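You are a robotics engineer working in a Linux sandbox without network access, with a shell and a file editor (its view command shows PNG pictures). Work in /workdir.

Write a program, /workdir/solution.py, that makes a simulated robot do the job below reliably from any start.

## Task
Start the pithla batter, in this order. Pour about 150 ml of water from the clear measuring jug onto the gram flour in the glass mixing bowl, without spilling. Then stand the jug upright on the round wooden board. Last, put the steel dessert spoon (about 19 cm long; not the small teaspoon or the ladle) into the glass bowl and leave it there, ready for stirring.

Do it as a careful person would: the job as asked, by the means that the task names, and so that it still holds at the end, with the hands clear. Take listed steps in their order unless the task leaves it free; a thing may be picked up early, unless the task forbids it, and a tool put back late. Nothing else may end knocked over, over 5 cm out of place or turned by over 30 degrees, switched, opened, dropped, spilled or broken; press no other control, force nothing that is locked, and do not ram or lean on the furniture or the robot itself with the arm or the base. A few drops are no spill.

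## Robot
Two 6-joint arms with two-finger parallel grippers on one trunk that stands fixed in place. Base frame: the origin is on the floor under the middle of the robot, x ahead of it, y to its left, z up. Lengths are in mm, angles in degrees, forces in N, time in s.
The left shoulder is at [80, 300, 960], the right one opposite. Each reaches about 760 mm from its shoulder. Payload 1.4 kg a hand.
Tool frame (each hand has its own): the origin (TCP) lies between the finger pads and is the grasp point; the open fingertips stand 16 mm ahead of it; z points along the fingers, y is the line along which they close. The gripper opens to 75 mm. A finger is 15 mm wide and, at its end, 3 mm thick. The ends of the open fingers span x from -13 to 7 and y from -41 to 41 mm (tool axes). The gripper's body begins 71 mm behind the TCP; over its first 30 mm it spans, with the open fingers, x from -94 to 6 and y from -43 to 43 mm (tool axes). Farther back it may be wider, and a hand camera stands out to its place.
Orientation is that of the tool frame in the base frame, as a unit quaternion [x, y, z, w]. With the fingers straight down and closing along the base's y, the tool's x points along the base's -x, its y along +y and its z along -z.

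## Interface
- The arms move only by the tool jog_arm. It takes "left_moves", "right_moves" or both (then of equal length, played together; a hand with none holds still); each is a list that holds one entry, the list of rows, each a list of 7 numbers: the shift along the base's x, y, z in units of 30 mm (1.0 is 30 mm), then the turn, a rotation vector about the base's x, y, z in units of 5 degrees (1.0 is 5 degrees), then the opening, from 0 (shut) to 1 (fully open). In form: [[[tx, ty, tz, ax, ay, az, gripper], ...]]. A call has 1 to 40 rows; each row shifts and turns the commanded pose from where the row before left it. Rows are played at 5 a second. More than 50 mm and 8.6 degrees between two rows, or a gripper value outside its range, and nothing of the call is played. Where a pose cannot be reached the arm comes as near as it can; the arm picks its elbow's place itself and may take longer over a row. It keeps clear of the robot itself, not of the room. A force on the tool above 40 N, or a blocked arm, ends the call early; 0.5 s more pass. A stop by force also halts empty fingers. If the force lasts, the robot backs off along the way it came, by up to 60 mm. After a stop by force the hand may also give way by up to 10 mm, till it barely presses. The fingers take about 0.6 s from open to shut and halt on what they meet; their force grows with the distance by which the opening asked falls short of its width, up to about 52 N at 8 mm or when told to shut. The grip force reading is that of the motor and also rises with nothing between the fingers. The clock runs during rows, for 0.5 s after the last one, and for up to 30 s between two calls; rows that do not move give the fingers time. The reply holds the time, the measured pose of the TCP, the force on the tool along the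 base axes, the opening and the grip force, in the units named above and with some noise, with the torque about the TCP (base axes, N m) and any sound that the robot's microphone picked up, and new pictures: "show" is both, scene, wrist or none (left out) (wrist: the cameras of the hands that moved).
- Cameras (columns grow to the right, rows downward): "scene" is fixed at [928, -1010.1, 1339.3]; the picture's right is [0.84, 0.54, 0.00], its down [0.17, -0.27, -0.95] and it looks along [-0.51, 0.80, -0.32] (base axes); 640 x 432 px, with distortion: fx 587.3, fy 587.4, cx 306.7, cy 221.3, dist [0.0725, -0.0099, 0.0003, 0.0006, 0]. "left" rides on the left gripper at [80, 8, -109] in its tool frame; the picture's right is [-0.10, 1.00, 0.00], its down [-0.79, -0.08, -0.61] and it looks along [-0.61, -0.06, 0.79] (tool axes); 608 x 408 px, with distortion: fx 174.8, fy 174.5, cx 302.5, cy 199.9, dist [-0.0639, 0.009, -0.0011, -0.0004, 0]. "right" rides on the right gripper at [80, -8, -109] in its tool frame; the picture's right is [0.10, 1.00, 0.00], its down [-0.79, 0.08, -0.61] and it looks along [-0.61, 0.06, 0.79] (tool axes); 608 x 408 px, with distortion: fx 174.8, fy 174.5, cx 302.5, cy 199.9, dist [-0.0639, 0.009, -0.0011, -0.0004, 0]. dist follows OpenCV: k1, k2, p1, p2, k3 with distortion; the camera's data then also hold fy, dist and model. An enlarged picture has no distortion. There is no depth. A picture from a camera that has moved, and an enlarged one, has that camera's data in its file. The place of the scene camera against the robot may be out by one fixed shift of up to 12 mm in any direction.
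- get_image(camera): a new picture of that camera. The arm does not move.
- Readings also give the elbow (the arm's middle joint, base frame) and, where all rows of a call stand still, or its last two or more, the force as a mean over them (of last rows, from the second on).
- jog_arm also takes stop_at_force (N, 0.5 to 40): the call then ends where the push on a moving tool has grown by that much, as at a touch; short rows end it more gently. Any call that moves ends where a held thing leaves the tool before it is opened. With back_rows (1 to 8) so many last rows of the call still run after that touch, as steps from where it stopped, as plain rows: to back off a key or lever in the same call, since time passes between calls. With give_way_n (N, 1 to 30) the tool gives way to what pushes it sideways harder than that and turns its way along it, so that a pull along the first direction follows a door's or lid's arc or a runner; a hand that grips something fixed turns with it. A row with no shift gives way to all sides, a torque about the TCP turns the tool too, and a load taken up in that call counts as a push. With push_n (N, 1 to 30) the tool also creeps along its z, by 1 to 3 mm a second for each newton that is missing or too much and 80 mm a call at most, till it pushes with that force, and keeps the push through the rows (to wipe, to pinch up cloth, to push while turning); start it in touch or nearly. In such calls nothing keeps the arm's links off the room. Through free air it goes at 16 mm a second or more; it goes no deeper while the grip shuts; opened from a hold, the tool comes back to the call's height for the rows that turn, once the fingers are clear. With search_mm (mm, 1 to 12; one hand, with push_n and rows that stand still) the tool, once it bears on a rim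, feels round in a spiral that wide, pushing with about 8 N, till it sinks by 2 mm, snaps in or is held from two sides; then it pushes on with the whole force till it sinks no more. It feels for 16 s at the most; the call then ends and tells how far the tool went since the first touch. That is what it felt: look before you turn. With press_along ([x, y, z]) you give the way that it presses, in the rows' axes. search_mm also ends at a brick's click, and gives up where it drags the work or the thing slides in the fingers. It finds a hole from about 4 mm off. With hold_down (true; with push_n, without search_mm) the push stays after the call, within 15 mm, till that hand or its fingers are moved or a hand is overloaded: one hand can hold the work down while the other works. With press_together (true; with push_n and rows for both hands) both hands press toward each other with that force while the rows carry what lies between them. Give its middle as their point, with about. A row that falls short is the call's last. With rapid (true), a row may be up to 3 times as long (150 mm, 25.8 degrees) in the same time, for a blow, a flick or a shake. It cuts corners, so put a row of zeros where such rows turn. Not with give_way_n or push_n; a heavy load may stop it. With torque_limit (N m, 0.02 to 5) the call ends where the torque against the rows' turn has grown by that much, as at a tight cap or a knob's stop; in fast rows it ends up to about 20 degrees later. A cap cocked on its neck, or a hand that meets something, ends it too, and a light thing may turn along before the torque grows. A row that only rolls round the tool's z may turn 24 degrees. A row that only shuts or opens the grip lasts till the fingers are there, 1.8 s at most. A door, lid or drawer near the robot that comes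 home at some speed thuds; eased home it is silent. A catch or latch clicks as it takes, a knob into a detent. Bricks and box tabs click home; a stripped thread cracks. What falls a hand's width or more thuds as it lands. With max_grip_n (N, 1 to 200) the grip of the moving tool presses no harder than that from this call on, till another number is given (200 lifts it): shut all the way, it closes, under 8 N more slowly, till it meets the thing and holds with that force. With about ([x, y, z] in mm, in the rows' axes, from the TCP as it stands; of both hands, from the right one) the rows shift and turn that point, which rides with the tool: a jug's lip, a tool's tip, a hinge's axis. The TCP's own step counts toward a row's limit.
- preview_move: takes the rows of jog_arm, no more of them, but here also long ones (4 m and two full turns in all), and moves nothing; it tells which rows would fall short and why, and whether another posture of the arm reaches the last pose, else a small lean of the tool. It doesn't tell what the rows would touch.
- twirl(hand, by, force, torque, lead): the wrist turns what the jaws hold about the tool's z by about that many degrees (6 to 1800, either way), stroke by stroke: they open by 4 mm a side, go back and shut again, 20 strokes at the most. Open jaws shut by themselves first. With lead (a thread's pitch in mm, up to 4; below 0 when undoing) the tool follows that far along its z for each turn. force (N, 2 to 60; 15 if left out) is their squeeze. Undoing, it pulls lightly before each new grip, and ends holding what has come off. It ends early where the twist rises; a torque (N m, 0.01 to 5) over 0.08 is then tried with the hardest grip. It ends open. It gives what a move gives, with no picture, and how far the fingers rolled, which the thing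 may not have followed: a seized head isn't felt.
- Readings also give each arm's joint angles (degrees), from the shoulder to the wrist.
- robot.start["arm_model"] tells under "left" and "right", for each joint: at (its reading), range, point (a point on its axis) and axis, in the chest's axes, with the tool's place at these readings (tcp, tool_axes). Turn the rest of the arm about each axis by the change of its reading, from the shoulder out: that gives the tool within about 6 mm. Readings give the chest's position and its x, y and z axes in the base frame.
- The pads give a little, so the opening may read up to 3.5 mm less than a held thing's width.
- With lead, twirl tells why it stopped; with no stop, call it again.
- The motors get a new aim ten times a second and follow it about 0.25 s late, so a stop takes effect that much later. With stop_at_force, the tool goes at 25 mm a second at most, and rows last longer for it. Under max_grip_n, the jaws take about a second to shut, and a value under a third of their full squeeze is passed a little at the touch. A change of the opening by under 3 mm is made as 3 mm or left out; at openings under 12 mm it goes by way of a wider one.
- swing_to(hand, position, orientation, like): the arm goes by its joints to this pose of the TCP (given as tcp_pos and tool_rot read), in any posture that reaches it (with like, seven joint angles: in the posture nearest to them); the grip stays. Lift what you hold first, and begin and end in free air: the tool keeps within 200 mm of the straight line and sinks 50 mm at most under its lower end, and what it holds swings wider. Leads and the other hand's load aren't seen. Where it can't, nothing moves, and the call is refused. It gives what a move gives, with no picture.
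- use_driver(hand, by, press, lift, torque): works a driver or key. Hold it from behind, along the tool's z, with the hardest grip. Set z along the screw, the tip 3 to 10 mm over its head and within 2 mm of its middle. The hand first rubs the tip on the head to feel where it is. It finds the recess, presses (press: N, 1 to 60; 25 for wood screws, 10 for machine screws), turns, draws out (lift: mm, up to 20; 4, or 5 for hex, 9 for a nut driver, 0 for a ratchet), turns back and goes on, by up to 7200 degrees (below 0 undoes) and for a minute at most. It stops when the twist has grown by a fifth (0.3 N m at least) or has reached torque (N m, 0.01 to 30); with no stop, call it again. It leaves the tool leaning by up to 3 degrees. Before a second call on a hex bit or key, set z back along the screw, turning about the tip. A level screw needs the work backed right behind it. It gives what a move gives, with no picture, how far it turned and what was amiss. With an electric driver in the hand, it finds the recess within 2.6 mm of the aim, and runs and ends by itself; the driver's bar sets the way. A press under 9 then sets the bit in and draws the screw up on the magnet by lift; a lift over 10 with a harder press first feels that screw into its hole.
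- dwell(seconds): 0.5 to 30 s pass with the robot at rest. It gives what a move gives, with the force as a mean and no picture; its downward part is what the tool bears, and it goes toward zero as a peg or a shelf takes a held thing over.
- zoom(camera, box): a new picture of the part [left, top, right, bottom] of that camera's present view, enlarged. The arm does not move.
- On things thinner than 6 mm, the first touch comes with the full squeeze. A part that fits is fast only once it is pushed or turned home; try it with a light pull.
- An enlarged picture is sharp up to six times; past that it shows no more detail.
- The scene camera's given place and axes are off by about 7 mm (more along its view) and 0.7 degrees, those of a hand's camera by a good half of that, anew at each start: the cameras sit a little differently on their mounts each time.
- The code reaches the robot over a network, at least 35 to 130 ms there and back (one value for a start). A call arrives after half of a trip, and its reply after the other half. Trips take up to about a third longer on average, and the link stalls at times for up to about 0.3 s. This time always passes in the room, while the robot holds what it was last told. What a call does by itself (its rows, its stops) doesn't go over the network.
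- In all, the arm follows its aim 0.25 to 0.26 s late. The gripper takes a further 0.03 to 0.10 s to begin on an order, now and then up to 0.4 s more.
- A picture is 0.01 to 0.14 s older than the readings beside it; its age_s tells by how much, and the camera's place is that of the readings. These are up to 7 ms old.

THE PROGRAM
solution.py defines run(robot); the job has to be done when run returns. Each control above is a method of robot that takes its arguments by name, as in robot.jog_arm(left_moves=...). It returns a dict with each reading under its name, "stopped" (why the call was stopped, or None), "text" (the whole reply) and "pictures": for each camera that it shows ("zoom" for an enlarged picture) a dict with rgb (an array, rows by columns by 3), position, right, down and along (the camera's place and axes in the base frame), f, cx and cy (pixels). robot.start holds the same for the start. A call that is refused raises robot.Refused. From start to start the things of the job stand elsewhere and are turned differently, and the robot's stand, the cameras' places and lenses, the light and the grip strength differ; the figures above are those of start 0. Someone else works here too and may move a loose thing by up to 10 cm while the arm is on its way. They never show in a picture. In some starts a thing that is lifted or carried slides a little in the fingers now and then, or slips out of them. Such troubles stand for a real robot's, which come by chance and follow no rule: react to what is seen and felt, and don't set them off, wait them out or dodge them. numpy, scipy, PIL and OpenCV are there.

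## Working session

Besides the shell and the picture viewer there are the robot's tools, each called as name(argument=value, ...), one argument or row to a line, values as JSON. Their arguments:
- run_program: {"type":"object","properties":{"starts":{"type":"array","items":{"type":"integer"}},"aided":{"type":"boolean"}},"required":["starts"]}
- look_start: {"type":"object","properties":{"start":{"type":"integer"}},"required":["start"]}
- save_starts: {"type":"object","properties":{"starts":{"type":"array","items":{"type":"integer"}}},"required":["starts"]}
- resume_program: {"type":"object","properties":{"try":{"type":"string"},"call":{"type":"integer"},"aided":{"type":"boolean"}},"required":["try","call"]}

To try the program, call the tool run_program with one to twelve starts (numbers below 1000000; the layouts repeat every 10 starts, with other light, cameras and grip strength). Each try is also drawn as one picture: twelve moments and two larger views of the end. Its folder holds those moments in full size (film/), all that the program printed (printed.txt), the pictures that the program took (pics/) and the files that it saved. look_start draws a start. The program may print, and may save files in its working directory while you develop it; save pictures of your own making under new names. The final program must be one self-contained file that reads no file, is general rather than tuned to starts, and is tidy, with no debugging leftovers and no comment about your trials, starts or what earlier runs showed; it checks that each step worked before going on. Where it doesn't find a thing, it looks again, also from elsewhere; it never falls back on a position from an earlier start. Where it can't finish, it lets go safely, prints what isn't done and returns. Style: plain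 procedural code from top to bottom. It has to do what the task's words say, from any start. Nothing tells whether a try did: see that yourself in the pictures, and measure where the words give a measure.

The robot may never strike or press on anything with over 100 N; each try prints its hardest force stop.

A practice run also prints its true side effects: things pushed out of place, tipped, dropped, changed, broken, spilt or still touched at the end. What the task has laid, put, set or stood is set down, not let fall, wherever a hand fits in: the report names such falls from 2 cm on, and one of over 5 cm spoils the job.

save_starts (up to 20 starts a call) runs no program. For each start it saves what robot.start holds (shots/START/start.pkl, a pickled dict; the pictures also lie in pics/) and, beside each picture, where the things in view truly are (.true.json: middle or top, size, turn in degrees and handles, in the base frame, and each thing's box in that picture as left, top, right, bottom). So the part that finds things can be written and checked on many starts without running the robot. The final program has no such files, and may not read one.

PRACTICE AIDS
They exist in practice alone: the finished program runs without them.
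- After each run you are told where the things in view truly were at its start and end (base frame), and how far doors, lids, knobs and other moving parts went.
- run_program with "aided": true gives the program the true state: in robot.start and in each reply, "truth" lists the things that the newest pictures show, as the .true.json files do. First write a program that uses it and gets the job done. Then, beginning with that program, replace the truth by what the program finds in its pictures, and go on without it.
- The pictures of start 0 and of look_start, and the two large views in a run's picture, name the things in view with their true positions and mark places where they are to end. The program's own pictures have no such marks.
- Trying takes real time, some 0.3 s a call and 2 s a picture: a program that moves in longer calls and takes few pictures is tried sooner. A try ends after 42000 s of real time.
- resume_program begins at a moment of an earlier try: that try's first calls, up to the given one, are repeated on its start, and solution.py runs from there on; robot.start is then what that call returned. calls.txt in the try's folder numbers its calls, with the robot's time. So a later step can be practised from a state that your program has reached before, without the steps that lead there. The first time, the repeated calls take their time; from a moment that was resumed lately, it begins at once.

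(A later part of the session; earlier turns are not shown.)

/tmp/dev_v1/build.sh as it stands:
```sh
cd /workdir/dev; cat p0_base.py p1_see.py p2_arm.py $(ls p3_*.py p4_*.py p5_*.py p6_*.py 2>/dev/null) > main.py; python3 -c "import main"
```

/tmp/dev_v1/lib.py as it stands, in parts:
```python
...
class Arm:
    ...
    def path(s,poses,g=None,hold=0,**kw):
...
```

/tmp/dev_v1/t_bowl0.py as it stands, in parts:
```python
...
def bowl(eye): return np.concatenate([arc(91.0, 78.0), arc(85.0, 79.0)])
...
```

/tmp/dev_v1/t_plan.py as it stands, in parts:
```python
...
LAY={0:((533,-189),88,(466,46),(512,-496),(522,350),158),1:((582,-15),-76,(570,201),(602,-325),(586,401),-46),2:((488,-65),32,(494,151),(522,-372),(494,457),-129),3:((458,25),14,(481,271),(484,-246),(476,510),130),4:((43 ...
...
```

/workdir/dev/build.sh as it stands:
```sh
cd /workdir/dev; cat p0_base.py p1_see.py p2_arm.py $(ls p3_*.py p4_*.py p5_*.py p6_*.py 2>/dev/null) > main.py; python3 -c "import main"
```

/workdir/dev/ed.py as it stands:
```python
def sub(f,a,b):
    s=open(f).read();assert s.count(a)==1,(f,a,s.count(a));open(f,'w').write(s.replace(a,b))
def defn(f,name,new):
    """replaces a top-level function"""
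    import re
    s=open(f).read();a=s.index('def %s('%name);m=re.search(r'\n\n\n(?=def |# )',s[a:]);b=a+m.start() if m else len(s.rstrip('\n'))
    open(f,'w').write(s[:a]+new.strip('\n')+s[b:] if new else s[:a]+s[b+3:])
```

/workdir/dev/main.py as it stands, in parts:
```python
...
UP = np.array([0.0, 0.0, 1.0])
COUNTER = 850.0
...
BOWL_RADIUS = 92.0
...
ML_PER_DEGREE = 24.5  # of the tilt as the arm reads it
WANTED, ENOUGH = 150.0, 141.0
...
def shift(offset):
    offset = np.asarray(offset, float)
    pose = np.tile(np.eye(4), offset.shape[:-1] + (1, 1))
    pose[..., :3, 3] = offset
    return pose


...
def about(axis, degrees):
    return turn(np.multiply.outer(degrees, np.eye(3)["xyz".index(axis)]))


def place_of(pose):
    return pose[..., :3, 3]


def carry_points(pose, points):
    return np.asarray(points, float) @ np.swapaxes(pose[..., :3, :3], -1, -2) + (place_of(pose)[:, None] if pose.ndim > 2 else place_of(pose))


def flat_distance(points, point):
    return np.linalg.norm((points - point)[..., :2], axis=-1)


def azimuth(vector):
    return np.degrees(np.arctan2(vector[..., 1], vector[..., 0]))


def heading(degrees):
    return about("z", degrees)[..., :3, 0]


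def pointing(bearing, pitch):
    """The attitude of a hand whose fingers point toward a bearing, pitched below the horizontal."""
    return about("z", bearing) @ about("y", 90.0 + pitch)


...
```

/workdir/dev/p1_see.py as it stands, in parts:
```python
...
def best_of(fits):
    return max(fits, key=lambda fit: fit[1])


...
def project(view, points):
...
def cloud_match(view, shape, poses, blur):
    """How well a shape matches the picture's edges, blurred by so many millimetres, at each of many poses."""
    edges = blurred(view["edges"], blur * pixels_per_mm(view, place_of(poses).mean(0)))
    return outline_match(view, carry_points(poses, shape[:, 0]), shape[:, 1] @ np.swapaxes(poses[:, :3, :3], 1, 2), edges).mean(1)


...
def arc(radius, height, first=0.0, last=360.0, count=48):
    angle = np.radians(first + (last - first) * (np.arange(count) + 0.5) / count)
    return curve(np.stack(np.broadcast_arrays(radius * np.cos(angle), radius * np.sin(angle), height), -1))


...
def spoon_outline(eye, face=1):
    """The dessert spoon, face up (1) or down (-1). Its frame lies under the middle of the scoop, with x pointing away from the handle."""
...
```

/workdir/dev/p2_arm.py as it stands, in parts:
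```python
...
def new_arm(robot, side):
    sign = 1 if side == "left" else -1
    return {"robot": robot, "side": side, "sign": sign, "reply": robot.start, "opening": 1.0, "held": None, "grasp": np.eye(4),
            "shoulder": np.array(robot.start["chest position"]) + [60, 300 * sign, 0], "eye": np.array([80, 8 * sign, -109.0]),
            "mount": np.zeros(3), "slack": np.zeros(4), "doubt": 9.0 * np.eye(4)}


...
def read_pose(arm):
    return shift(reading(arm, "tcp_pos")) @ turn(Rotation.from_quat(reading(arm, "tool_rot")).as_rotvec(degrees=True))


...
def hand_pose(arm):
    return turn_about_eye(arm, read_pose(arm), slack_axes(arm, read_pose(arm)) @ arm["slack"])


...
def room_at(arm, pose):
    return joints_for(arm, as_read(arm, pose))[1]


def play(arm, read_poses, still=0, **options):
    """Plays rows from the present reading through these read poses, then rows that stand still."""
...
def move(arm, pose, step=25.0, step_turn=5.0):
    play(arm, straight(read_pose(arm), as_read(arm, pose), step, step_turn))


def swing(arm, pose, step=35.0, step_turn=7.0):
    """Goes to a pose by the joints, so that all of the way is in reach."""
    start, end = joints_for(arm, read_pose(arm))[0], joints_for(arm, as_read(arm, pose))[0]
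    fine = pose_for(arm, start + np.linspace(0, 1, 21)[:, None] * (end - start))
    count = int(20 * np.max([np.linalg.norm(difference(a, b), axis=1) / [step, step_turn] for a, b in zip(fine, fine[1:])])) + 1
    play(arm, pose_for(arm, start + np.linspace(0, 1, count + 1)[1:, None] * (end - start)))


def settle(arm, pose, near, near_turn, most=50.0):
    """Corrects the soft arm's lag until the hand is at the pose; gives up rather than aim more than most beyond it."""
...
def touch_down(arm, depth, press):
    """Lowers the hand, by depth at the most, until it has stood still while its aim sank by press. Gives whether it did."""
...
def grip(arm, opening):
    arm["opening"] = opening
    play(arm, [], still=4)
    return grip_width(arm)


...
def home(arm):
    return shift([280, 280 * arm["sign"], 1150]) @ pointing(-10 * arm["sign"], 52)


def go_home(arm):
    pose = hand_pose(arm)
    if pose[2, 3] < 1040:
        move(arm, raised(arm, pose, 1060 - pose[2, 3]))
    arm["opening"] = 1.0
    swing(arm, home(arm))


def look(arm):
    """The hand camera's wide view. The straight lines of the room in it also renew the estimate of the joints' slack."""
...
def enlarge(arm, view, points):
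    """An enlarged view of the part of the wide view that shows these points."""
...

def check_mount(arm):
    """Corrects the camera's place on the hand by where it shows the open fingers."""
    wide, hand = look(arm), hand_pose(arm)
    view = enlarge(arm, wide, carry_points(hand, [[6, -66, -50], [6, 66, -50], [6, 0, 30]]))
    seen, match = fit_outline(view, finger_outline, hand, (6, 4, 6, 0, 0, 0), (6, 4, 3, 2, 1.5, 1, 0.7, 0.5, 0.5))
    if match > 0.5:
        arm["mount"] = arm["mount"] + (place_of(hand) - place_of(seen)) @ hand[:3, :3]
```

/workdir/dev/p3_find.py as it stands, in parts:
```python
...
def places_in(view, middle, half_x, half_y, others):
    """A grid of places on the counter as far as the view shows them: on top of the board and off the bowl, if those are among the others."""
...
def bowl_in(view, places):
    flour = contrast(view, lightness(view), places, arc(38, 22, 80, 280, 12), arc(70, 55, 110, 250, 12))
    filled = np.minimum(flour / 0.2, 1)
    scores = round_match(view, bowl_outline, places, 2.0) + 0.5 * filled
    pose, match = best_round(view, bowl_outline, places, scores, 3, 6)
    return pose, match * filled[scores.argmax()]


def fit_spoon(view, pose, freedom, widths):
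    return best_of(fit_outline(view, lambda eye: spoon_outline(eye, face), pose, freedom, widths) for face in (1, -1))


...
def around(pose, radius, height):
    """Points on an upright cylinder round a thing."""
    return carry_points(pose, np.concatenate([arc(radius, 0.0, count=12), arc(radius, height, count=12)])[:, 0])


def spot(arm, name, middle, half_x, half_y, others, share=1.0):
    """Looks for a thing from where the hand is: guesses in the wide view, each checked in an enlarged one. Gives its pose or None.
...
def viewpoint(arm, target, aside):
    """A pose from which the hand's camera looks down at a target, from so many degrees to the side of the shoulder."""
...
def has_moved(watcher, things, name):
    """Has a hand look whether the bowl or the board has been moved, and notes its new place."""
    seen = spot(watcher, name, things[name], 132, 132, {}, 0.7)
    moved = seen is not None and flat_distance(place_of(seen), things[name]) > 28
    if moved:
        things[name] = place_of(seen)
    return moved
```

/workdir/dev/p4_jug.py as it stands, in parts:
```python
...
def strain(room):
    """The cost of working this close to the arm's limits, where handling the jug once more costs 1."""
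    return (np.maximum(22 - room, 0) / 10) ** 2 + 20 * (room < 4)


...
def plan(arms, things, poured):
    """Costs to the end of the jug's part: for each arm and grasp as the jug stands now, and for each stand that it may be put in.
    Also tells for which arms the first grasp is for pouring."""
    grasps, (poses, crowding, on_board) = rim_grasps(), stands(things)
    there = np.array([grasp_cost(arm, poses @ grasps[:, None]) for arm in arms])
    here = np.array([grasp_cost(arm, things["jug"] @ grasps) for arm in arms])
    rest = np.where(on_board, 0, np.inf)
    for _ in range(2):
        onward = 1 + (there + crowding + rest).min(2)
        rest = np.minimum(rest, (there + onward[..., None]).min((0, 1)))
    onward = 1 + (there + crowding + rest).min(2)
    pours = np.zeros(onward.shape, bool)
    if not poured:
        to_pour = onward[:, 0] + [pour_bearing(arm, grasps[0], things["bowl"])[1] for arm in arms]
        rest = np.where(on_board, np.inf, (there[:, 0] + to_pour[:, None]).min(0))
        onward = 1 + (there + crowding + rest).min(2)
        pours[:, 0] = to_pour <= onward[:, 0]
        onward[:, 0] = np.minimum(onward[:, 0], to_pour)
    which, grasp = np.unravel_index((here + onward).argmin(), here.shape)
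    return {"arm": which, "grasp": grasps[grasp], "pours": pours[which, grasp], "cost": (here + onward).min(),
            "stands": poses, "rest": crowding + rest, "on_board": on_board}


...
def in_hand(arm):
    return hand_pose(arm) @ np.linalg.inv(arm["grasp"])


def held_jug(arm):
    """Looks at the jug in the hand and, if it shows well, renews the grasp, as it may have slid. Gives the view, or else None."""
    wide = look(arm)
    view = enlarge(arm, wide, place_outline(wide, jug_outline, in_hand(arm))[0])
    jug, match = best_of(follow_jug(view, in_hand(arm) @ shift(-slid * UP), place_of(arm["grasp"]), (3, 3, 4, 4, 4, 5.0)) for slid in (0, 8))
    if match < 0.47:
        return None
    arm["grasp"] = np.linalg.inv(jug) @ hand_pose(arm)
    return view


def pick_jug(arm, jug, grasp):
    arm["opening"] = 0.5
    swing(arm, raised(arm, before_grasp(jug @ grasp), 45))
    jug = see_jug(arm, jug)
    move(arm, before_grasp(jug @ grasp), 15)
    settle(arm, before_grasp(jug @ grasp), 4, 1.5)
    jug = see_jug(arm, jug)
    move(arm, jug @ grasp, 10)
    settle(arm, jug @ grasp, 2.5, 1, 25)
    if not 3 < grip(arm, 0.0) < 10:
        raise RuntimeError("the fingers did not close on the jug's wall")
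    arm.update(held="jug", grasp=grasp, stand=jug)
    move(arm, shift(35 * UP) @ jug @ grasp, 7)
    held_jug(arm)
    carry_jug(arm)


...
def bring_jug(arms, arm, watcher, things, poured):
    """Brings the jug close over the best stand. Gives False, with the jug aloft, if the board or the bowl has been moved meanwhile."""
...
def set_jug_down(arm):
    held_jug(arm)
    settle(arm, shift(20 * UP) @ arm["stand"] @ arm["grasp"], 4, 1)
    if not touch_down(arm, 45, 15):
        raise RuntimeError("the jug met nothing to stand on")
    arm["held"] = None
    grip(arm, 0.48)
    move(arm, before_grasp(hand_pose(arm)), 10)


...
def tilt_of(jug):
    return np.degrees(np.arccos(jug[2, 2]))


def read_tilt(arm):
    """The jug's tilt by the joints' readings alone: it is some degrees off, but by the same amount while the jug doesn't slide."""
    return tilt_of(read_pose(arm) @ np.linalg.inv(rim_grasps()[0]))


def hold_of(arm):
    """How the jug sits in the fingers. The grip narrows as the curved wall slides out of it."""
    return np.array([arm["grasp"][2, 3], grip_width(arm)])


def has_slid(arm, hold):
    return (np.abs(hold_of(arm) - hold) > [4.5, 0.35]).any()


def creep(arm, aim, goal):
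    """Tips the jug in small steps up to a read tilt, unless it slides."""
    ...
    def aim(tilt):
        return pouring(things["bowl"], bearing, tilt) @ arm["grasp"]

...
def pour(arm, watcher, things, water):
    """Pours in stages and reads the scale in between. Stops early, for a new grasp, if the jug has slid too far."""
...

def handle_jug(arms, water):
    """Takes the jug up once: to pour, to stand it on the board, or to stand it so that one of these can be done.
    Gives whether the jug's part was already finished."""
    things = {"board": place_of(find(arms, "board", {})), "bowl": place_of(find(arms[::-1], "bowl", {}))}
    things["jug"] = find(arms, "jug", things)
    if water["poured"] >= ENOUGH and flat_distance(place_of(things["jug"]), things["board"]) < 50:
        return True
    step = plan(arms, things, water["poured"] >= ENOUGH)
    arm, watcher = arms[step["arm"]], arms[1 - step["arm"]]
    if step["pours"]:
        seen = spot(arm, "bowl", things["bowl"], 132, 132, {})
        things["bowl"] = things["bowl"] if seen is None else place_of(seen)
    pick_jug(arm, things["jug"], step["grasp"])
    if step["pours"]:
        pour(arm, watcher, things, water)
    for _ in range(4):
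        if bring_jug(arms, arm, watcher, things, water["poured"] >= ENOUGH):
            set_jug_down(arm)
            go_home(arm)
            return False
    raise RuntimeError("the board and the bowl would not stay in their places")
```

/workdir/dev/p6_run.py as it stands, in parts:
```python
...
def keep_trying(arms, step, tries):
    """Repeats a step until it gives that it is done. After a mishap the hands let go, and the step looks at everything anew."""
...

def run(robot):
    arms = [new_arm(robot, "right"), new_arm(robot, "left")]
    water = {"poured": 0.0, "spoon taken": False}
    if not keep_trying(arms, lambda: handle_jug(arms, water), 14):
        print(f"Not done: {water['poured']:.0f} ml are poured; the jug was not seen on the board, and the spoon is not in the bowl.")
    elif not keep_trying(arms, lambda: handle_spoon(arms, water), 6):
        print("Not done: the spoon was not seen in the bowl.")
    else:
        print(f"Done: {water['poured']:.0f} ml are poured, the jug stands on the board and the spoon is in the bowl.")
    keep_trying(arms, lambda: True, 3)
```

View /workdir/start0/pics/000_scene.png

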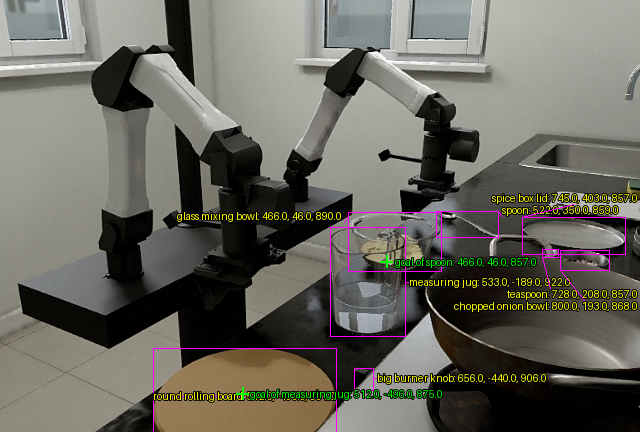

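```bash
cd /workdir/dev
cat > /tmp/e1.py <<'E'
import sys; sys.path.insert(0,'/workdir/dev')
from ed import *
defn('p2_arm.py','raised','''
def lifted(pose, height):
    """The pose raised by this height, in the way that the fingers lean."""
    closing = pose[..., :3, 1]
    way = UP - closing * closing[..., 2:]
    return shift(height * way / np.maximum(way[..., 2:], 0.6)) @ pose


def raised(arm, pose, height):
    """The pose lifted, and drawn toward the robot as far as the arm's reach asks for."""
    pulls = np.arange(0, 151, 15.0)
    trials = shift(np.outer(pulls, [-1, 0, 0])) @ lifted(pose, height)
    return trials[np.argmax(np.minimum(room_at(arm, trials), 14) - pulls / 100)]
''')
sub('p2_arm.py','shift([280, 280 * arm["sign"], 1150])','shift([300, 280 * arm["sign"], 1150])')
# finding: last place first
defn('p3_find.py','find','''
def find(arms, name, others, last=None):
    """Searches for a thing from the hands' home, first round where it was last seen, then all over the counter and from other places.
    The hands end at home."""
    for arm in arms if last is not None else []:
        pose = spot(arm, name, last, 132, 132, others, 0.8)
        if pose is not None:
            return pose
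    for across, aside in ((None, 0), (450, -25), (60, 0), (330, 0), (100, 25), (250, -45)):
        for arm in arms:
            if across is not None:
                swing(arm, viewpoint(arm, np.array([530, across * arm["sign"], COUNTER]), aside * arm["sign"]))
            pose = spot(arm, name, (540, 180 * arm["sign"]), 220, 580, others)
            if across is not None:
                go_home(arm)
            if pose is not None:
                return pose
    raise RuntimeError(f"the {name} was not found")
''')
sub('p3_find.py','things[name]) > 28','things[name]) > 35')
# jug
sub('p4_jug.py','''    arm["opening"] = 0.5
    swing(arm, raised(arm, before''','''    arm["opening"] = 0.7
    swing(arm, raised(arm, before''')
sub('p4_jug.py','grip(arm, 0.48)','grip(arm, 0.6)')
sub('p4_jug.py','''        held_jug(arm)
        settle(arm, aim(first), 5, 1)
        if has_moved(watcher, things, "bowl"):
            return None
        if before and not has_slid(arm, before["hold"]):
            goal = before["tilt"] + missing / ML_PER_DEGREE
        else:
            for short in (2.5, 1.0):
                creep(arm, aim, read_tilt(arm) + 0.85 * (last - short - tilt_of(in_hand(arm))))
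                held_jug(arm)
            goal = read_tilt(arm) + 0.85 * (last - tilt_of(in_hand(arm)))
''','''        beyond = tilt_beyond_reading(arm)
        settle(arm, aim(first), 5, 1)
        if has_moved(watcher, dict(things), "bowl"):
            return None
        if before and not has_slid(arm, before["hold"]):
            goal = before["tilt"] + missing / ML_PER_DEGREE
        else:
            for short in (2.5, 1.0):
                creep(arm, aim, 0.15 * read_tilt(arm) + 0.85 * (last - short - beyond))
                beyond = max(beyond, tilt_beyond_reading(arm))
            goal = 0.15 * read_tilt(arm) + 0.85 * (last - beyond)
''')
sub('p4_jug.py','''def hold_of(arm):''','''def tilt_beyond_reading(arm):
    held_jug(arm)
    return tilt_of(in_hand(arm)) - read_tilt(arm)


def hold_of(arm):''')
defn('p4_jug.py','handle_jug','''
def handle_jug(arms, things, water):
    """Takes the jug up once: to pour, to stand it on the board, or to stand it so that one of these can be done.
    Gives whether the jug's part was already finished."""
    things["board"] = place_of(find(arms, "board", {}, things.get("board")))
    things["bowl"] = place_of(find(arms[::-1], "bowl", {}, things.get("bowl")))
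    things["jug"] = find(arms, "jug", things)
    if water["poured"] >= ENOUGH and flat_distance(place_of(things["jug"]), things["board"]) < 50:
        return True
    step = plan(arms, things, water["poured"] >= ENOUGH)
    arm, watcher = arms[step["arm"]], arms[1 - step["arm"]]
    if step["pours"]:
        seen = spot(arm, "bowl", things["bowl"], 132, 132, {})
        things["bowl"] = things["bowl"] if seen is None else place_of(seen)
    pick_jug(arm, things["jug"], step["grasp"])
    if step["pours"]:
        pour(arm, watcher, things, water)
    for _ in range(4):
        if bring_jug(arms, arm, watcher, things, water["poured"] >= ENOUGH):
            set_jug_down(arm)
            go_home(arm)
            return False
    raise RuntimeError("the board and the bowl would not stay in their places")
''')
E
python3 /tmp/e1.py && cp p5_spoon.py old_p5.txt && cat > p5_spoon.py <<'E'


# The spoon. It is pinched across its handle, with the fingertips on the counter.

def hand_points():
    """Points on the part-open fingers, and points on the gripper's body and the camera, in the hand's frame."""
    fingers = [[x, side * (19 + 0.0045 * depth ** 2), 16 - depth] for depth in np.linspace(0, 70, 6)
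               for x in np.linspace(7, -8 - 0.9 * depth, 4) for side in (-1, 0, 1)]
    body = itertools.product(np.linspace(6, -94, 6), np.linspace(-43, 43, 5), (-71, -101))
    camera = itertools.product((30, 62, 98), (-26, 0, 26), (-95, -127))
    return np.array(fingers), np.array([*body, *camera])


def clearance(poses, bowl):
    """How far the hand at each pose keeps from the bowl, and its body and camera from the counter."""
    fingers, body = hand_points()
    points = carry_points(poses, np.concatenate([fingers, body]))
    out, height = flat_distance(points, bowl), points[..., 2] - COUNTER
    wall = zip((45, 58, 64, 68, 72, 75, 78, 80, 86, 92), (5, 20, 30, 40, 50, 60, 70, 80, 80, 80))
    from_wall = np.min([np.hypot(out - radius, height - level) for radius, level in wall], 0)
    return np.minimum(from_wall.min(-1), height[..., len(fingers):].min(-1) - 10)


def crowding(gap):
    return (np.maximum(22 - gap, 0) / 8) ** 2 + 20 * (gap < 8)


def spoon_grasps():
    """Pinches along the handle, with the fingers pitched toward the scoop or away from it, and perhaps leaning sideways.
    Also gives which of them are sure enough to carry the spoon by: the plain ones near the handle's narrow neck."""
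    ways = np.array(list(itertools.product((-64, -82, -110, -140), (0, 180), range(45, 126, 10), range(-36, 37, 12))), float)
    along, bearing, pitch, lean = ways.T
    height = 16 * np.sin(np.radians(pitch)) + 8 * np.abs(np.cos(np.radians(pitch)))
    grasps = shift(np.outer(along, [1, 0, 0])) @ about("x", lean) @ shift(np.outer(height, UP)) @ pointing(bearing, pitch)
    return grasps, (along > -100) & (lean == 0) & (np.abs(pitch - 85) < 35)


def laying(arm, grasp, bowl):
    """The best way to lay the held spoon in the bowl: its pose over the bowl, its pose with the scoop on the flour, and the cost."""
    ways = np.array(list(itertools.product(range(0, 360, 15), (33, 42), (0, -15, 15, -30, 30), (0, -25))), float)
    bearing, slope, roll, flatter = ways.T
    scoops = shift([bowl[0], bowl[1], COUNTER + 17]) @ about("z", bearing) @ shift([16, 0, 0])
    rests = scoops @ about("y", slope) @ about("x", roll)
    overs = shift(105 * UP) @ scoops @ about("y", slope + flatter) @ about("x", roll)
    costs = crowding(clearance(rests @ grasp, bowl)) + strain(room_at(arm, rests @ grasp)) + strain(room_at(arm, overs @ grasp) + 4)
    costs += (roll / 30) ** 2 + (slope - 33) / 30
    return overs[costs.argmin()], rests[costs.argmin()], costs.min()


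def plan_spoon(arms, spoon, bowl):
    """The arm and the grasp to take the spoon with, and whether it can be carried so, or has to be drawn away from the bowl first."""
    grasps, sure = spoon_grasps()
    poses = spoon @ grasps
    gap = np.min([clearance(lifted(poses, height), bowl) for height in (0, 12, 25, 40, 55, 70, 85)], 0)
    costs = np.array([strain(room_at(arm, poses)) + strain(room_at(arm, lifted(poses, 110)) + 4) for arm in arms]) + crowding(gap)
    costs += np.where(sure, 0, 6 + 6 * grasps[:, 2, 1] ** 2)
    for which, k in np.argwhere(sure & (costs < 20)):
        costs[which, k] += laying(arms[which], grasps[k], bowl)[2]
    which, k = np.unravel_index(costs.argmin(), costs.shape)
    if costs.min() >= 20:
        raise RuntimeError("no hand can get at the spoon")
    return which, grasps[k], sure[k]


def see_spoon(arm, expected):
    """The pose of the spoon on the counter, from close by."""
    wide = look(arm)
    view = enlarge(arm, wide, around(expected @ shift([-63, 0, 0]), 110, 15))
    spoon, match = fit_spoon(view, expected, (12, 12, 3, 0.3, 0.3, 4), (8, 6, 4, 3, 2, 1.5, 1, 0.7))
    if match < 0.5 or flat_distance(place_of(spoon), place_of(expected)) > 18:
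        raise RuntimeError("the spoon was not where it was expected")
    return spoon


def pinch_spoon(arm, watcher, things, spoon, grasp):
    arm["opening"] = 0.45
    swing(arm, raised(arm, spoon @ grasp, 120))
    if has_moved(watcher, things, "bowl"):
        raise RuntimeError("the bowl was moved")
    lower_finger = 17 * abs(grasp[2, 1])
    for height in (45, 12 + lower_finger):
        spoon = see_spoon(arm, spoon)
        move(arm, lifted(spoon @ grasp, height + 10), 12)
        settle(arm, lifted(spoon @ grasp, height), 3, 1.5, 35)
    if not touch_down(arm, 30, 9):
        raise RuntimeError("the fingers did not find the counter")
    play(arm, [shift((6 - 1.5 * lower_finger) * UP) @ read_pose(arm)])
    if not 0.7 < grip(arm, 0.0) < 15:
        raise RuntimeError("the fingers did not close on the spoon's handle")
    arm.update(held="spoon", grasp=grasp, stand=spoon)


def draw_spoon_clear(arm, bowl):
    """Slides the pinched spoon over the counter, away from the bowl, and lets go."""
    pinched = arm["stand"] @ arm["grasp"]
    arm["stand"] = shift(60 * heading(azimuth(place_of(pinched) - bowl))) @ arm["stand"]
    move(arm, lifted(pinched, 20), 6)
    move(arm, lifted(arm["stand"] @ arm["grasp"], 8), 8)
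    touch_down(arm, 30, 6)
    arm["held"] = None
    grip(arm, 0.45)


def lay_spoon(arm, watcher, things):
    move(arm, lifted(arm["stand"] @ arm["grasp"], 45), 8)
    move(arm, raised(arm, arm["stand"] @ arm["grasp"], 125), 15)
    for _ in range(3):
        over, rest, _ = laying(arm, arm["grasp"], things["bowl"])
        swing(arm, over @ arm["grasp"], 20, 5)
        look(arm)
        settle(arm, over @ arm["grasp"], 6, 2.5)
        if not has_moved(watcher, things, "bowl"):
            break
    move(arm, shift(26 * UP) @ rest @ arm["grasp"], 8, 2.5)
    settle(arm, shift(16 * UP) @ rest @ arm["grasp"], 4, 2, 35)
    touch_down(arm, 30, 9)
    arm["held"] = None
    grip(arm, 0.4)
    move(arm, hand_pose(arm) @ shift([0, 0, -25]), 6)
    move(arm, shift(40 * UP) @ hand_pose(arm), 10)


def spoon_is_in(arms, bowl):
    """Looks steeply down into the bowl for the spoon, with its scoop on the flour and its handle on the rim in any direction."""
    arm = min(arms, key=lambda each: flat_distance(each["shoulder"], bowl))
    swing(arm, raised(arm, shift(bowl) @ about("z", azimuth(bowl - arm["shoulder"])) @ shift([-40, 0, 0]) @ pointing(0, 70), 200))
    wide = look(arm)
    view = enlarge(arm, wide, around(shift(bowl), 115, 100))
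    go_home(arm)
    seen, _ = bowl_in(view, places_in(view, bowl, 24, 24, {}))
    rim = np.array([arc(radius, height, count=180)[:, 0] for radius in range(76, 95, 2) for height in (74, 78, 82)])
    cv2.polylines(view["edges"], project(view, carry_points(seen, rim)).astype(np.int32), True, (0, 0), 3)
    rests = np.array([shift([along, across, 15]) @ about("y", np.degrees(np.arctan2(66, along + np.sqrt(80 ** 2 - across ** 2))) - 2.7)
                      for along in range(-16, 41, 8) for across in range(-28, 29, 7)])
    trials = (seen @ about("z", np.arange(0, 360, 3.0))[:, None] @ rests).reshape(-1, 4, 4)
    best = np.argsort(-cloud_match(view, spoon_outline(None), trials, 1.0))[:8]
    return best_of(fit_spoon(view, trial, (4, 4, 4, 8, 2, 3), (2, 1.5, 1, 0.7)) for trial in trials[best])[1] > 0.43


def handle_spoon(arms, things):
    """Takes the spoon up once: to lay it in the bowl, or to draw it clear of the bowl. Gives whether it was in there already."""
    things["bowl"] = place_of(find(arms[::-1], "bowl", {}, things.get("bowl")))
    spoon = spot(arms[1], "spoon", (540, 180), 220, 580, {})
    if spoon is None or flat_distance(place_of(spoon), things["bowl"]) < BOWL_RADIUS:
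        if spoon_is_in(arms, things["bowl"]):
            return True
        spoon = find(arms[::-1], "spoon", {})
    which, grasp, sure = plan_spoon(arms, spoon, things["bowl"])
    arm, watcher = arms[which], arms[1 - which]
    pinch_spoon(arm, watcher, things, spoon, grasp)
    if sure:
        lay_spoon(arm, watcher, things)
    else:
        draw_spoon_clear(arm, things["bowl"])
    go_home(arm)
    return False
E
cat > /tmp/e2.py <<'E'
import sys; sys.path.insert(0,'/workdir/dev')
from ed import *
sub('p2_arm.py','''def check_mount(arm):
    """Corrects the camera's place on the hand by where it shows the open fingers."""
''','''def check_mount(arm):
    """Corrects the camera's place on the hand by where it shows the open fingers. Gives whether it does show them."""
''')
sub('p2_arm.py','''@ hand[:3, :3]
''','''@ hand[:3, :3]
    return match > 0.5
''')
defn('p6_run.py','run','''
def run(robot):
    arms, things, water = [new_arm(robot, "right"), new_arm(robot, "left")], {}, {"poured": 0.0}
    for arm in arms:
        keep_trying(arms, lambda: check_mount(arm), 2)
    if not keep_trying(arms, lambda: handle_jug(arms, things, water), 14):
        print(f"Not done: {water['poured']:.0f} ml are poured; the jug was not seen on the board, and the spoon is not in the bowl.")
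    elif not keep_trying(arms, lambda: handle_spoon(arms, things), 8):
        print("Not done: the spoon was not seen in the bowl.")
    else:
        print(f"Done: {water['poured']:.0f} ml are poured, the jug stands on the board and the spoon is in the bowl.")
    keep_trying(arms, lambda: True, 3)
''')
sub('p4_jug.py','''(poses, crowding, on_board)''','''(poses, squeeze, on_board)''')
s=open('p4_jug.py').read().replace('there + crowding + rest','there + squeeze + rest').replace('"rest": crowding + rest','"rest": squeeze + rest');open('p4_jug.py','w').write(s)
E
python3 /tmp/e2.py && sh build.sh && cat > t_plan3.py <<'E'
from t_plan import *
def gap(sp,b): return flat_distance(carry_points(sp,spoon_outline(None)[:,0]),b).min()
def desc(sp,b):
    try: w,g,sure=plan_spoon(arms,sp,b)
    except RuntimeError: return 'XXX',None
    P=(sp@g)[None];c=min(clearance(lifted(P,h),b)[0] for h in (0,12,25,40,55,70,85))
    return '%s%s a%.0f l%.0f c%.0f r%.0f'%('rl'[w],'' if sure else ' DRAW',g[0,3],np.degrees(np.arcsin(g[2,1])),c,room_at(arms[w],sp@g))+(' lay%.1f'%laying(arms[w],g,b)[2] if sure else ''),(w,g,sure)
def job(k):
    l=LAY[k];b=np.array([*l[2],850.]);out=[]
    for d,az in [(0,0)]+[(d,a) for d in (60,100) for a in range(0,360,30)]:
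        sp=shift(np.array([*l[4],850.])+d*heading(az))@about('z',l[5])@shift([63,0,0])
        if gap(sp,b)<88: continue
        s,r=desc(sp,b)
        if r and not r[2]:
            sp2=shift(60*heading(azimuth(place_of(sp@r[1])-b)))@sp;s+=' room after %.0f -> '%room_at(arms[r[0]],sp2@r[1])+desc(sp2,b)[0]
        if d==0 or r is None or not r[2] or float(s.split('lay')[1])>4 or room_at(arms[r[0]],sp@r[1])<12: out.append('%d %d@%d gap%.0f %s'%(k,d,az,gap(sp,b),s))
    return out
if __name__=='__main__':
    from multiprocessing import Pool
    t=time.time()
    for o in Pool(4).map(job,list(LAY)): print('\n'.join(o))
    print(time.time()-t)
E
nproc; OMP_NUM_THREADS=1 timeout 560 python3 t_plan3.py
```

```text
2
0 0@0 gap297 l a-64 l0 c53 r36 lay2.6
0 60@0 gap312 l DRAW a-64 l12 c23 r37 room after 32 -> l DRAW a-64 l12 c23 r32
0 100@0 gap322 l DRAW a-64 l12 c23 r30 room after 21 -> l DRAW a-64 l12 c23 r21
0 100@30 gap366 l DRAW a-64 l12 c23 r31 room after 22 -> l DRAW a-64 l12 c23 r22
0 100@60 gap396 l DRAW a-64 l12 c23 r36 room after 29 -> l DRAW a-64 l12 c23 r29
0 100@330 gap270 l DRAW a-64 l12 c23 r33 room after 26 -> l DRAW a-64 l12 c23 r26
1 0@0 gap145 l a-82 l0 c33 r6 lay1.9
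1 60@0 gap175 l DRAW a-140 l12 c23 r26 room after 17 -> l DRAW a-140 l-12 c23 r15
1 60@30 gap196 l DRAW a-140 l12 c23 r25 room after 14 -> l DRAW a-82 l24 c37 r22
1 60@60 gap204 l DRAW a-110 l12 c23 r25 room after 14 -> l DRAW a-64 l24 c37 r24
1 60@90 gap200 l DRAW a-64 l12 c23 r27 room after 19 -> l DRAW a-110 l-12 c23 r22
1 60@300 gap116 l DRAW a-110 l12 c23 r34 room after 29 -> l DRAW a-82 l12 c23 r26
1 60@330 gap147 l DRAW a-110 l12 c23 r28 room after 20 -> l DRAW a-140 l12 c23 r23
1 100@0 gap202 l DRAW a-140 l24 c37 r25 room after 15 -> l DRAW a-140 l24 c37 r15
1 100@30 gap231 l DRAW a-140 l24 c37 r24 room after 13 -> l DRAW a-140 l-24 c29 r16
1 100@60 gap244 l DRAW a-140 l-12 c23 r18 room after -12 -> l DRAW a-140 l-24 c29 r20
1 100@90 gap239 l DRAW a-110 l12 c23 r25 room after 14 -> l DRAW a-64 l24 c37 r26
1 100@300 gap108 l DRAW a-140 l12 c19 r34 room after 30 -> l DRAW a-110 l12 c23 r27
1 100@330 gap159 l DRAW a-140 l12 c23 r25 room after 14 -> l DRAW a-140 l24 c37 r24
2 0@0 gap235 l a-64 l0 c53 r36 lay2.6
2 100@0 gap235 l DRAW a-64 l-12 c23 r31 room after 23 -> l DRAW a-64 l-12 c23 r23
2 100@30 gap282 l DRAW a-64 l-12 c23 r31 room after 22 -> l DRAW a-64 l-12 c23 r22
2 100@60 gap316 l DRAW a-64 l-12 c23 r34 room after 26 -> l DRAW a-64 l-12 c23 r26
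2 100@330 gap184 l DRAW a-64 l-12 c23 r36 room after 30 -> l DRAW a-64 l-12 c23 r30
3 0@0 gap173 l DRAW a-64 l-12 c41 r25 room after 31 -> l DRAW a-64 l-12 c41 r31
3 60@0 gap199 l DRAW a-64 l-12 c23 r23 room after 17 -> l DRAW a-110 l-12 c23 r18
3 60@30 gap221 l DRAW a-64 l-12 c23 r27 room after 11 -> l DRAW a-64 l-24 c45 r26
3 60@60 gap232 l DRAW a-64 l-12 c23 r27 room after 11 -> l DRAW a-64 l-24 c50 r23
3 60@90 gap231 l DRAW a-64 l-12 c41 r31 room after 20 -> l DRAW a-140 l-12 c23 r22
3 60@120 gap218 l DRAW a-64 l-12 c66 r25 room after 30 -> l DRAW a-140 l-12 c41 r29
3 60@330 gap169 l DRAW a-64 l12 c23 r35 room after 25 -> l DRAW a-64 l-12 c23 r25
3 100@0 gap223 l DRAW a-64 l-12 c23 r20 room after -8 -> l DRAW a-64 l-24 c29 r22
3 100@30 gap255 l DRAW a-64 l-24 c29 r24 room after 16 -> l DRAW a-64 l24 c37 r18
3 100@60 gap272 l DRAW a-140 l-12 c23 r18 room after -21 -> l DRAW a-82 l24 c37 r19
3 100@90 gap270 l DRAW a-140 l-12 c23 r26 room after 7 -> l DRAW a-64 l-24 c37 r25
3 100@120 gap252 l DRAW a-64 l-12 c66 r31 room after 28 -> l DRAW a-64 l12 c41 r29
3 100@330 gap178 l DRAW a-64 l12 c23 r31 room after 18 -> l DRAW a-64 l-12 c23 r19
4 0@0 gap161 l a-64 l0 c29 r41 lay0.2
4 60@270 gap102 l DRAW a-110 l0 c22 r35 room after 25 -> l a-64 l0 c29 r34 lay0.2
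4 60@300 gap115 l DRAW a-140 l0 c29 r34 room after 25 -> l a-64 l0 c29 r40 lay0.2
4 100@300 gap91 l DRAW a-140 l-24 c15 r33 room after 26 -> l a-82 l0 c23 r42 lay0.5
4 100@330 gap128 l DRAW a-140 l-12 c23 r43 room after 40 -> l a-64 l0 c29 r51 lay0.2
5 0@0 gap190 l a-64 l0 c29 r36 lay0.0
5 60@270 gap130 l a-64 l0 c18 r8 lay0.3
5 60@300 gap144 l a-64 l0 c16 r10 lay0.6
5 100@0 gap220 l DRAW a-64 l-12 c23 r26 room after 13 -> l DRAW a-140 l-12 c23 r24
5 100@30 gap259 l DRAW a-82 l-12 c23 r27 room after 16 -> l DRAW a-140 l-12 c23 r25
5 100@60 gap283 l DRAW a-140 l0 c29 r28 room after 20 -> l DRAW a-110 l-12 c23 r27
5 100@300 gap120 l DRAW a-140 l-12 c21 r35 room after 27 -> l a-82 l0 c26 r11 lay0.6
6 0@0 gap229 l a-82 l0 c29 r30 lay1.4
6 60@0 gap257 l DRAW a-110 l12 c23 r29 room after 23 -> l DRAW a-140 l12 c23 r28
6 60@30 gap278 l DRAW a-110 l12 c23 r29 room after 23 -> l DRAW a-140 l12 c23 r28
6 60@60 gap288 l DRAW a-140 l0 c29 r29 room after 22 -> l DRAW a-110 l12 c23 r28
6 60@330 gap227 l DRAW a-140 l0 c29 r30 room after 25 -> l DRAW a-110 l12 c23 r28
6 100@0 gap280 l DRAW a-140 l12 c23 r25 room after 17 -> l DRAW a-140 l24 c37 r18
6 100@30 gap313 l DRAW a-140 l12 c23 r25 room after 17 -> l DRAW a-140 l24 c37 r20
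6 100@60 gap328 l DRAW a-140 l12 c23 r30 room after 23 -> l DRAW a-140 l12 c23 r23
6 100@90 gap324 l DRAW a-140 l0 c29 r30 room after 22 -> l DRAW a-82 l12 c23 r26
6 100@300 gap182 l DRAW a-140 l0 c29 r32 room after 29 -> l DRAW a-140 l0 c29 r29
6 100@330 gap234 l DRAW a-140 l12 c23 r30 room after 25 -> l DRAW a-140 l12 c23 r25
8 0@0 gap149 l a-82 l0 c20 r39 lay1.4
8 60@240 gap115 r DRAW a-140 l-12 c20 r42 room after 40 -> r a-64 l0 c29 r33 lay0.2
8 60@270 gap95 l DRAW a-64 l-36 c23 r34 room after 37 -> l a-82 l0 c22 r39 lay1.4
8 60@300 gap89 l DRAW a-64 l-24 c18 r19 room after 19 -> l a-82 l0 c18 r33 lay1.4
8 60@330 gap101 l DRAW a-64 l-24 c22 r37 room after 37 -> l a-82 l0 c29 r31 lay1.4
8 100@0 gap127 l DRAW a-64 l-24 c29 r30 room after 27 -> l DRAW a-140 l0 c29 r30
9 0@0 gap197 l a-64 l0 c52 r31 lay0.3
9 60@30 gap239 l DRAW a-64 l12 c23 r29 room after 22 -> l DRAW a-140 l12 c23 r27
9 60@60 gap254 l DRAW a-64 l12 c23 r24 room after 17 -> l DRAW a-110 l12 c41 r31
9 60@90 gap257 l DRAW a-64 l12 c46 r25 room after 18 -> l DRAW a-64 l12 c66 r27
9 100@0 gap232 l DRAW a-64 l12 c23 r31 room after 20 -> l DRAW a-64 l24 c37 r33
9 100@30 gap270 l DRAW a-64 l-12 c23 r27 room after 10 -> l DRAW a-64 l24 c37 r27
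9 100@60 gap292 l DRAW a-140 l12 c41 r30 room after 24 -> l DRAW a-140 l12 c23 r24
9 100@90 gap296 l DRAW a-64 l12 c64 r25 room after 18 -> l DRAW a-64 l12 c59 r26
40.60220122337341
```

```bash
cd /workdir && for d in runs/011_* runs/012_*; do echo == $d; awk '/PICK spoon/{f=1} f' $d/log.txt | grep -E "PICK|grip|PRINT|see_spoon|touch" | cut -c1-130 | head -9; done; grep -n "def spoon_grasps" -A12 runs/012_start1/main_used.py
```

```text
== runs/011_start0
140 175.6 PICK spoon left [-68.   0.  17.] [-0.09, -0.21, -0.97] room 26
143 179.9 see_spoon 0.95 (456,374,852)158 d(-7,1)0 slope 0
148 185.5 see_spoon 0.83 (455,370,852)157 d(-8,-3)-1 slope 0
156 192.5 touch True from 879 to 870  [7.7 0.3 5.4]
158 194.9 grip 6.2
163 205.0 see_spoon 0.72 (457,71,992)81 d(-4,-14)-1 slope 29
176 216.8 touch True from 937 to 922 thing z 873 [ 1.6 -0.4  1.6]
182 226.3 see_spoon 0.53 (466,55,860)70 d(-2,-22)-4 slope 34
182 226.3 PRINT Done: 149 ml are poured, the jug stands on the board and the spoon is in the bowl.
== runs/011_start2
179 223.7 PICK spoon left [-88.   0.  18.] [-0.42, 0.0, -0.91] room 32
182 229.9 see_spoon 0.63 (447,409,849)-129 d(-7,1)0 slope -0
186 233.8 see_spoon 0.75 (449,411,849)-129 d(-5,3)-0 slope -0
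196 243.1 touch True from 879 to 863  [ 0.5 -0.4  8.2]
198 245.5 grip 9.1
203 255.1 see_spoon 0.70 (469,170,987)151 d(12,-7)0 slope 27
217 268.5 touch True from 948 to 932 thing z 871 [2.  0.2 4. ]
223 277.7 see_spoon 0.54 (481,165,866)150 d(12,-3)0 slope 34
223 277.7 PRINT Done: 173 ml are poured, the jug stands on the board and the spoon is in the bowl.
== runs/011_start3
223 267.3 PICK spoon left [-68.   0.  17.] [0.09, -0.21, -0.97] room 32
226 272.7 see_spoon 0.71 (440,562,850)129 d(4,4)-1 slope -0
231 278.3 see_spoon 0.91 (441,561,847)129 d(6,2)-1 slope -0
238 284.8 touch True from 875 to 870  [3.2 1.1 6.4]
240 287.3 grip 6.6
245 296.9 see_spoon 0.70 (443,275,988)178 d(16,3)-3 slope 34
262 312.0 touch True from 940 to 922 thing z 869 [ 5.8 -1.8  5.1]
268 321.0 see_spoon 0.57 (462,275,865)-178 d(7,7)-2 slope 37
268 321.0 PRINT Done: 172 ml are poured, the jug stands on the board and the spoon is in the bowl.
== runs/012_start1
177 215.5 PICK spoon left [-68.   0.  18.] [0.26, 0.2, -0.94] room 19
180 220.7 see_spoon 0.90 (632,359,856)-45 d(3,3)1 slope -0
185 226.8 see_spoon 0.12 (632,365,853)-41 d(-15,84)2 slope -0
185 226.8 PRINT Trying again, because the spoon was not where it was expected.
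244 298.4 PRINT Trying again, because the spoon was not found.
300 359.9 PRINT Trying again, because the spoon was not found.
356 422.4 PRINT Trying again, because the spoon was not found.
412 485.9 PRINT Trying again, because the spoon was not found.
412 485.9 PRINT Not done: the spoon was not seen in the bowl.
== runs/012_start4
221 281.7 PICK spoon left [-68.   0.  18.] [0.42, 0.19, -0.89] room 51
224 286.2 see_spoon 0.78 (464,260,854)-1 d(-6,-12)0 slope -0
228 290.6 see_spoon 0.89 (466,260,848)-1 d(-4,-13)0 slope -0
236 297.7 touch True from 878 to 869  [-2.4  0.6  9.4]
238 300.1 grip 6.1
243 310.7 see_spoon 0.31 (382,70,999)-121 d(-14,0)-2 slope 25
254 322.1 touch True from 937 to 930 thing z 880 [ 6.4 -3.6  4.6]
260 333.0 see_spoon 0.53 (444,77,881)-124 d(-6,13)-2 slope 31
260 333.0 PRINT Done: 162 ml are poured, the jug stands on the board and the spoon is in the bowl.
== runs/012_start5
226 279.1 PICK spoon left [-68.   0.  18.] [0.26, -0.2, -0.94] room 32
229 285.2 see_spoon 0.87 (494,575,852)81 d(5,-4)0 slope -0
233 289.7 see_spoon 0.81 (496,576,849)81 d(7,-3)0 slope -0
241 297.5 touch True from 877 to 870  [1.5 1.1 6.2]
243 300.0 grip 1.4
243 300.0 PRINT Trying again, because the fingers did not close on the spoon's handle.
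302 371.5 PRINT Trying again, because the spoon was not found.
358 432.8 PRINT Trying again, because the spoon was not found.
414 497.5 PRINT Trying again, because the spoon was not found.
== runs/012_start6
171 213.3 PICK spoon left [-88.   0.  18.] [0.26, 0.2, -0.94] room 15
174 218.2 see_spoon 0.92 (666,337,858)-26 d(3,7)0 slope -0
181 225.7 see_spoon 0.91 (664,337,855)-26 d(1,6)0 slope -0
193 235.8 touch True from 886 to 870  [9.9 1.3 4.9]
195 238.2 grip 7.8
200 249.1 see_spoon 0.39 (412,94,987)-135 d(27,5)3 slope 33
205 255.5 PRINT Trying again, because the spoon slipped out of the fingers.
264 323.5 PRINT Trying again, because the spoon was not found.
320 387.1 PRINT Trying again, because the spoon was not found.
== runs/012_start8
122 156.8 PICK spoon right [-88.   0.  18.] [0.57, -0.17, -0.8] room 17
125 163.2 see_spoon 0.87 (549,123,858)23 d(1,-5)-1 slope -0
131 170.1 see_spoon 0.78 (551,121,858)24 d(4,-6)-0 slope -0
144 181.5 touch True from 887 to 875  [2.7 4.4 4.3]
146 183.9 grip 7.8
151 193.5 see_spoon 0.32 (343,-42,999)91 d(8,-13)-0 slope 28
165 208.5 touch True from 945 to 930 thing z 870 [4.7 2.3 4.2]
171 219.0 see_spoon 0.50 (481,-34,868)96 d(-8,2)5 slope 27
171 219.0 PRINT Done: 188 ml are poured, the jug stands on the board and the spoon is in the bowl.
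== runs/012_start9
212 268.4 PICK spoon left [-68.   0.  17.] [0.09, -0.0, -1.0] room 29
215 275.5 see_spoon 0.89 (464,393,852)-60 d(-14,1)0 slope 0
220 281.6 see_spoon 0.85 (464,391,852)-60 d(-15,-1)-0 slope 0
230 290.2 touch True from 881 to 867  [2.9 3.2 7.3]
232 292.6 grip 7.3
237 306.1 see_spoon 0.80 (431,198,997)122 d(15,-12)-0 slope 31
256 323.0 touch True from 938 to 918 thing z 868 [ 4.9 -1.1  5.5]
262 332.1 see_spoon 0.58 (457,189,865)118 d(16,-7)-1 slope 34
262 332.1 PRINT Done: 149 ml are poured, the jug stands on the board and the spoon is in the bowl.
893:def spoon_grasps():
894-    return np.array([shift([along, 0, 16 * np.sin(np.radians(pitch)) + 8 * abs(np.cos(np.radians(pitch)))]) @ about("x", lean) @ pointing(way, pitch)
895-                     for along in (-88, -68) for way in (0, 180) for pitch in range(55, 116, 10) for lean in (0, -12, 12)])
896-
897-
898-def spoon_rests(bowl):
899-    """Poses of the spoon with its scoop on the flour and its handle on the rim."""
900-    return shift([bowl[0], bowl[1], COUNTER + 17]) @ about("z", np.arange(0, 360, 15.0)) @ shift([18, 0, 0]) @ about("y", 30)
901-
902-
903-def laying_cost(arm, poses, bowl, above):
904-    room = np.minimum(room_at(arm, poses), room_at(arm, shift(above * UP) @ poses))
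905-    gap = clearance(poses, bowl)
```

```bash
cd /workdir/dev && cat > /tmp/e3.py <<'E'
import sys; sys.path.insert(0,'/workdir/dev')
from ed import *
sub('p5_spoon.py','(along > -100) & (lean == 0) & (np.abs(pitch - 85) < 35)','(along > -100) & (np.abs(lean) < 15) & (np.abs(pitch - 85) < 35)')
sub('p5_spoon.py','costs += np.where(sure, 0, 6 + 6 * grasps[:, 2, 1] ** 2)','costs += np.where(sure, 12, 3) * np.abs(grasps[:, 2, 1]) + 9 * ~sure')
E
python3 /tmp/e3.py && sh build.sh && sed -i 's/Pool(4)/Pool(2)/' t_plan3.py && OMP_NUM_THREADS=1 timeout 560 python3 t_plan3.py
```

```text
0 0@0 gap297 l a-64 l0 c53 r36 lay2.6
0 100@0 gap322 l DRAW a-64 l24 c37 r26 room after 18 -> l DRAW a-64 l36 c25 r26
1 0@0 gap145 l a-82 l12 c23 r34 lay0.6
1 100@0 gap202 l DRAW a-140 l24 c37 r25 room after 15 -> l DRAW a-82 l36 c25 r22
1 100@30 gap231 l DRAW a-140 l24 c37 r24 room after 13 -> l DRAW a-140 l-24 c29 r16
1 100@300 gap108 l DRAW a-140 l12 c19 r34 room after 30 -> l a-82 l12 c23 r24 lay0.6
1 100@330 gap159 l DRAW a-140 l12 c23 r25 room after 14 -> l DRAW a-140 l24 c37 r24
2 0@0 gap235 l a-64 l0 c53 r36 lay2.6
3 0@0 gap173 l a-64 l12 c31 r32 lay0.1
3 100@30 gap255 l DRAW a-64 l-24 c29 r24 room after 16 -> l DRAW a-64 l24 c37 r18
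3 100@60 gap272 l DRAW a-64 l-24 c52 r23 room after 21 -> l DRAW a-82 l24 c37 r21
4 0@0 gap161 l a-64 l0 c29 r41 lay0.2
4 100@300 gap91 l DRAW a-110 l-36 c22 r48 room after 46 -> l a-64 l0 c20 r49 lay0.2
5 0@0 gap190 l a-64 l0 c29 r36 lay0.0
5 60@270 gap130 l a-64 l0 c18 r8 lay0.3
5 60@300 gap144 l a-64 l0 c16 r10 lay0.6
6 0@0 gap229 l a-82 l0 c29 r30 lay1.4
6 100@0 gap280 l DRAW a-140 l12 c23 r25 room after 17 -> l DRAW a-140 l36 c25 r27
6 100@30 gap313 l DRAW a-140 l12 c23 r25 room after 17 -> l DRAW a-140 l24 c37 r20
6 100@330 gap234 l DRAW a-140 l12 c23 r30 room after 25 -> l DRAW a-140 l12 c23 r25
8 0@0 gap149 l a-82 l0 c20 r39 lay1.4
8 60@240 gap115 r DRAW a-140 l-12 c20 r42 room after 40 -> r a-64 l0 c29 r33 lay0.2
8 60@270 gap95 l DRAW a-140 l-36 c24 r51 room after 37 -> r a-64 l0 c23 r29 lay0.2
8 60@300 gap89 l DRAW a-64 l-36 c27 r36 room after 36 -> l a-82 l0 c18 r34 lay1.4
8 60@330 gap101 l DRAW a-64 l-24 c22 r37 room after 37 -> l a-82 l0 c29 r31 lay1.4
9 0@0 gap197 l a-64 l0 c52 r31 lay0.3
65.67170357704163
```

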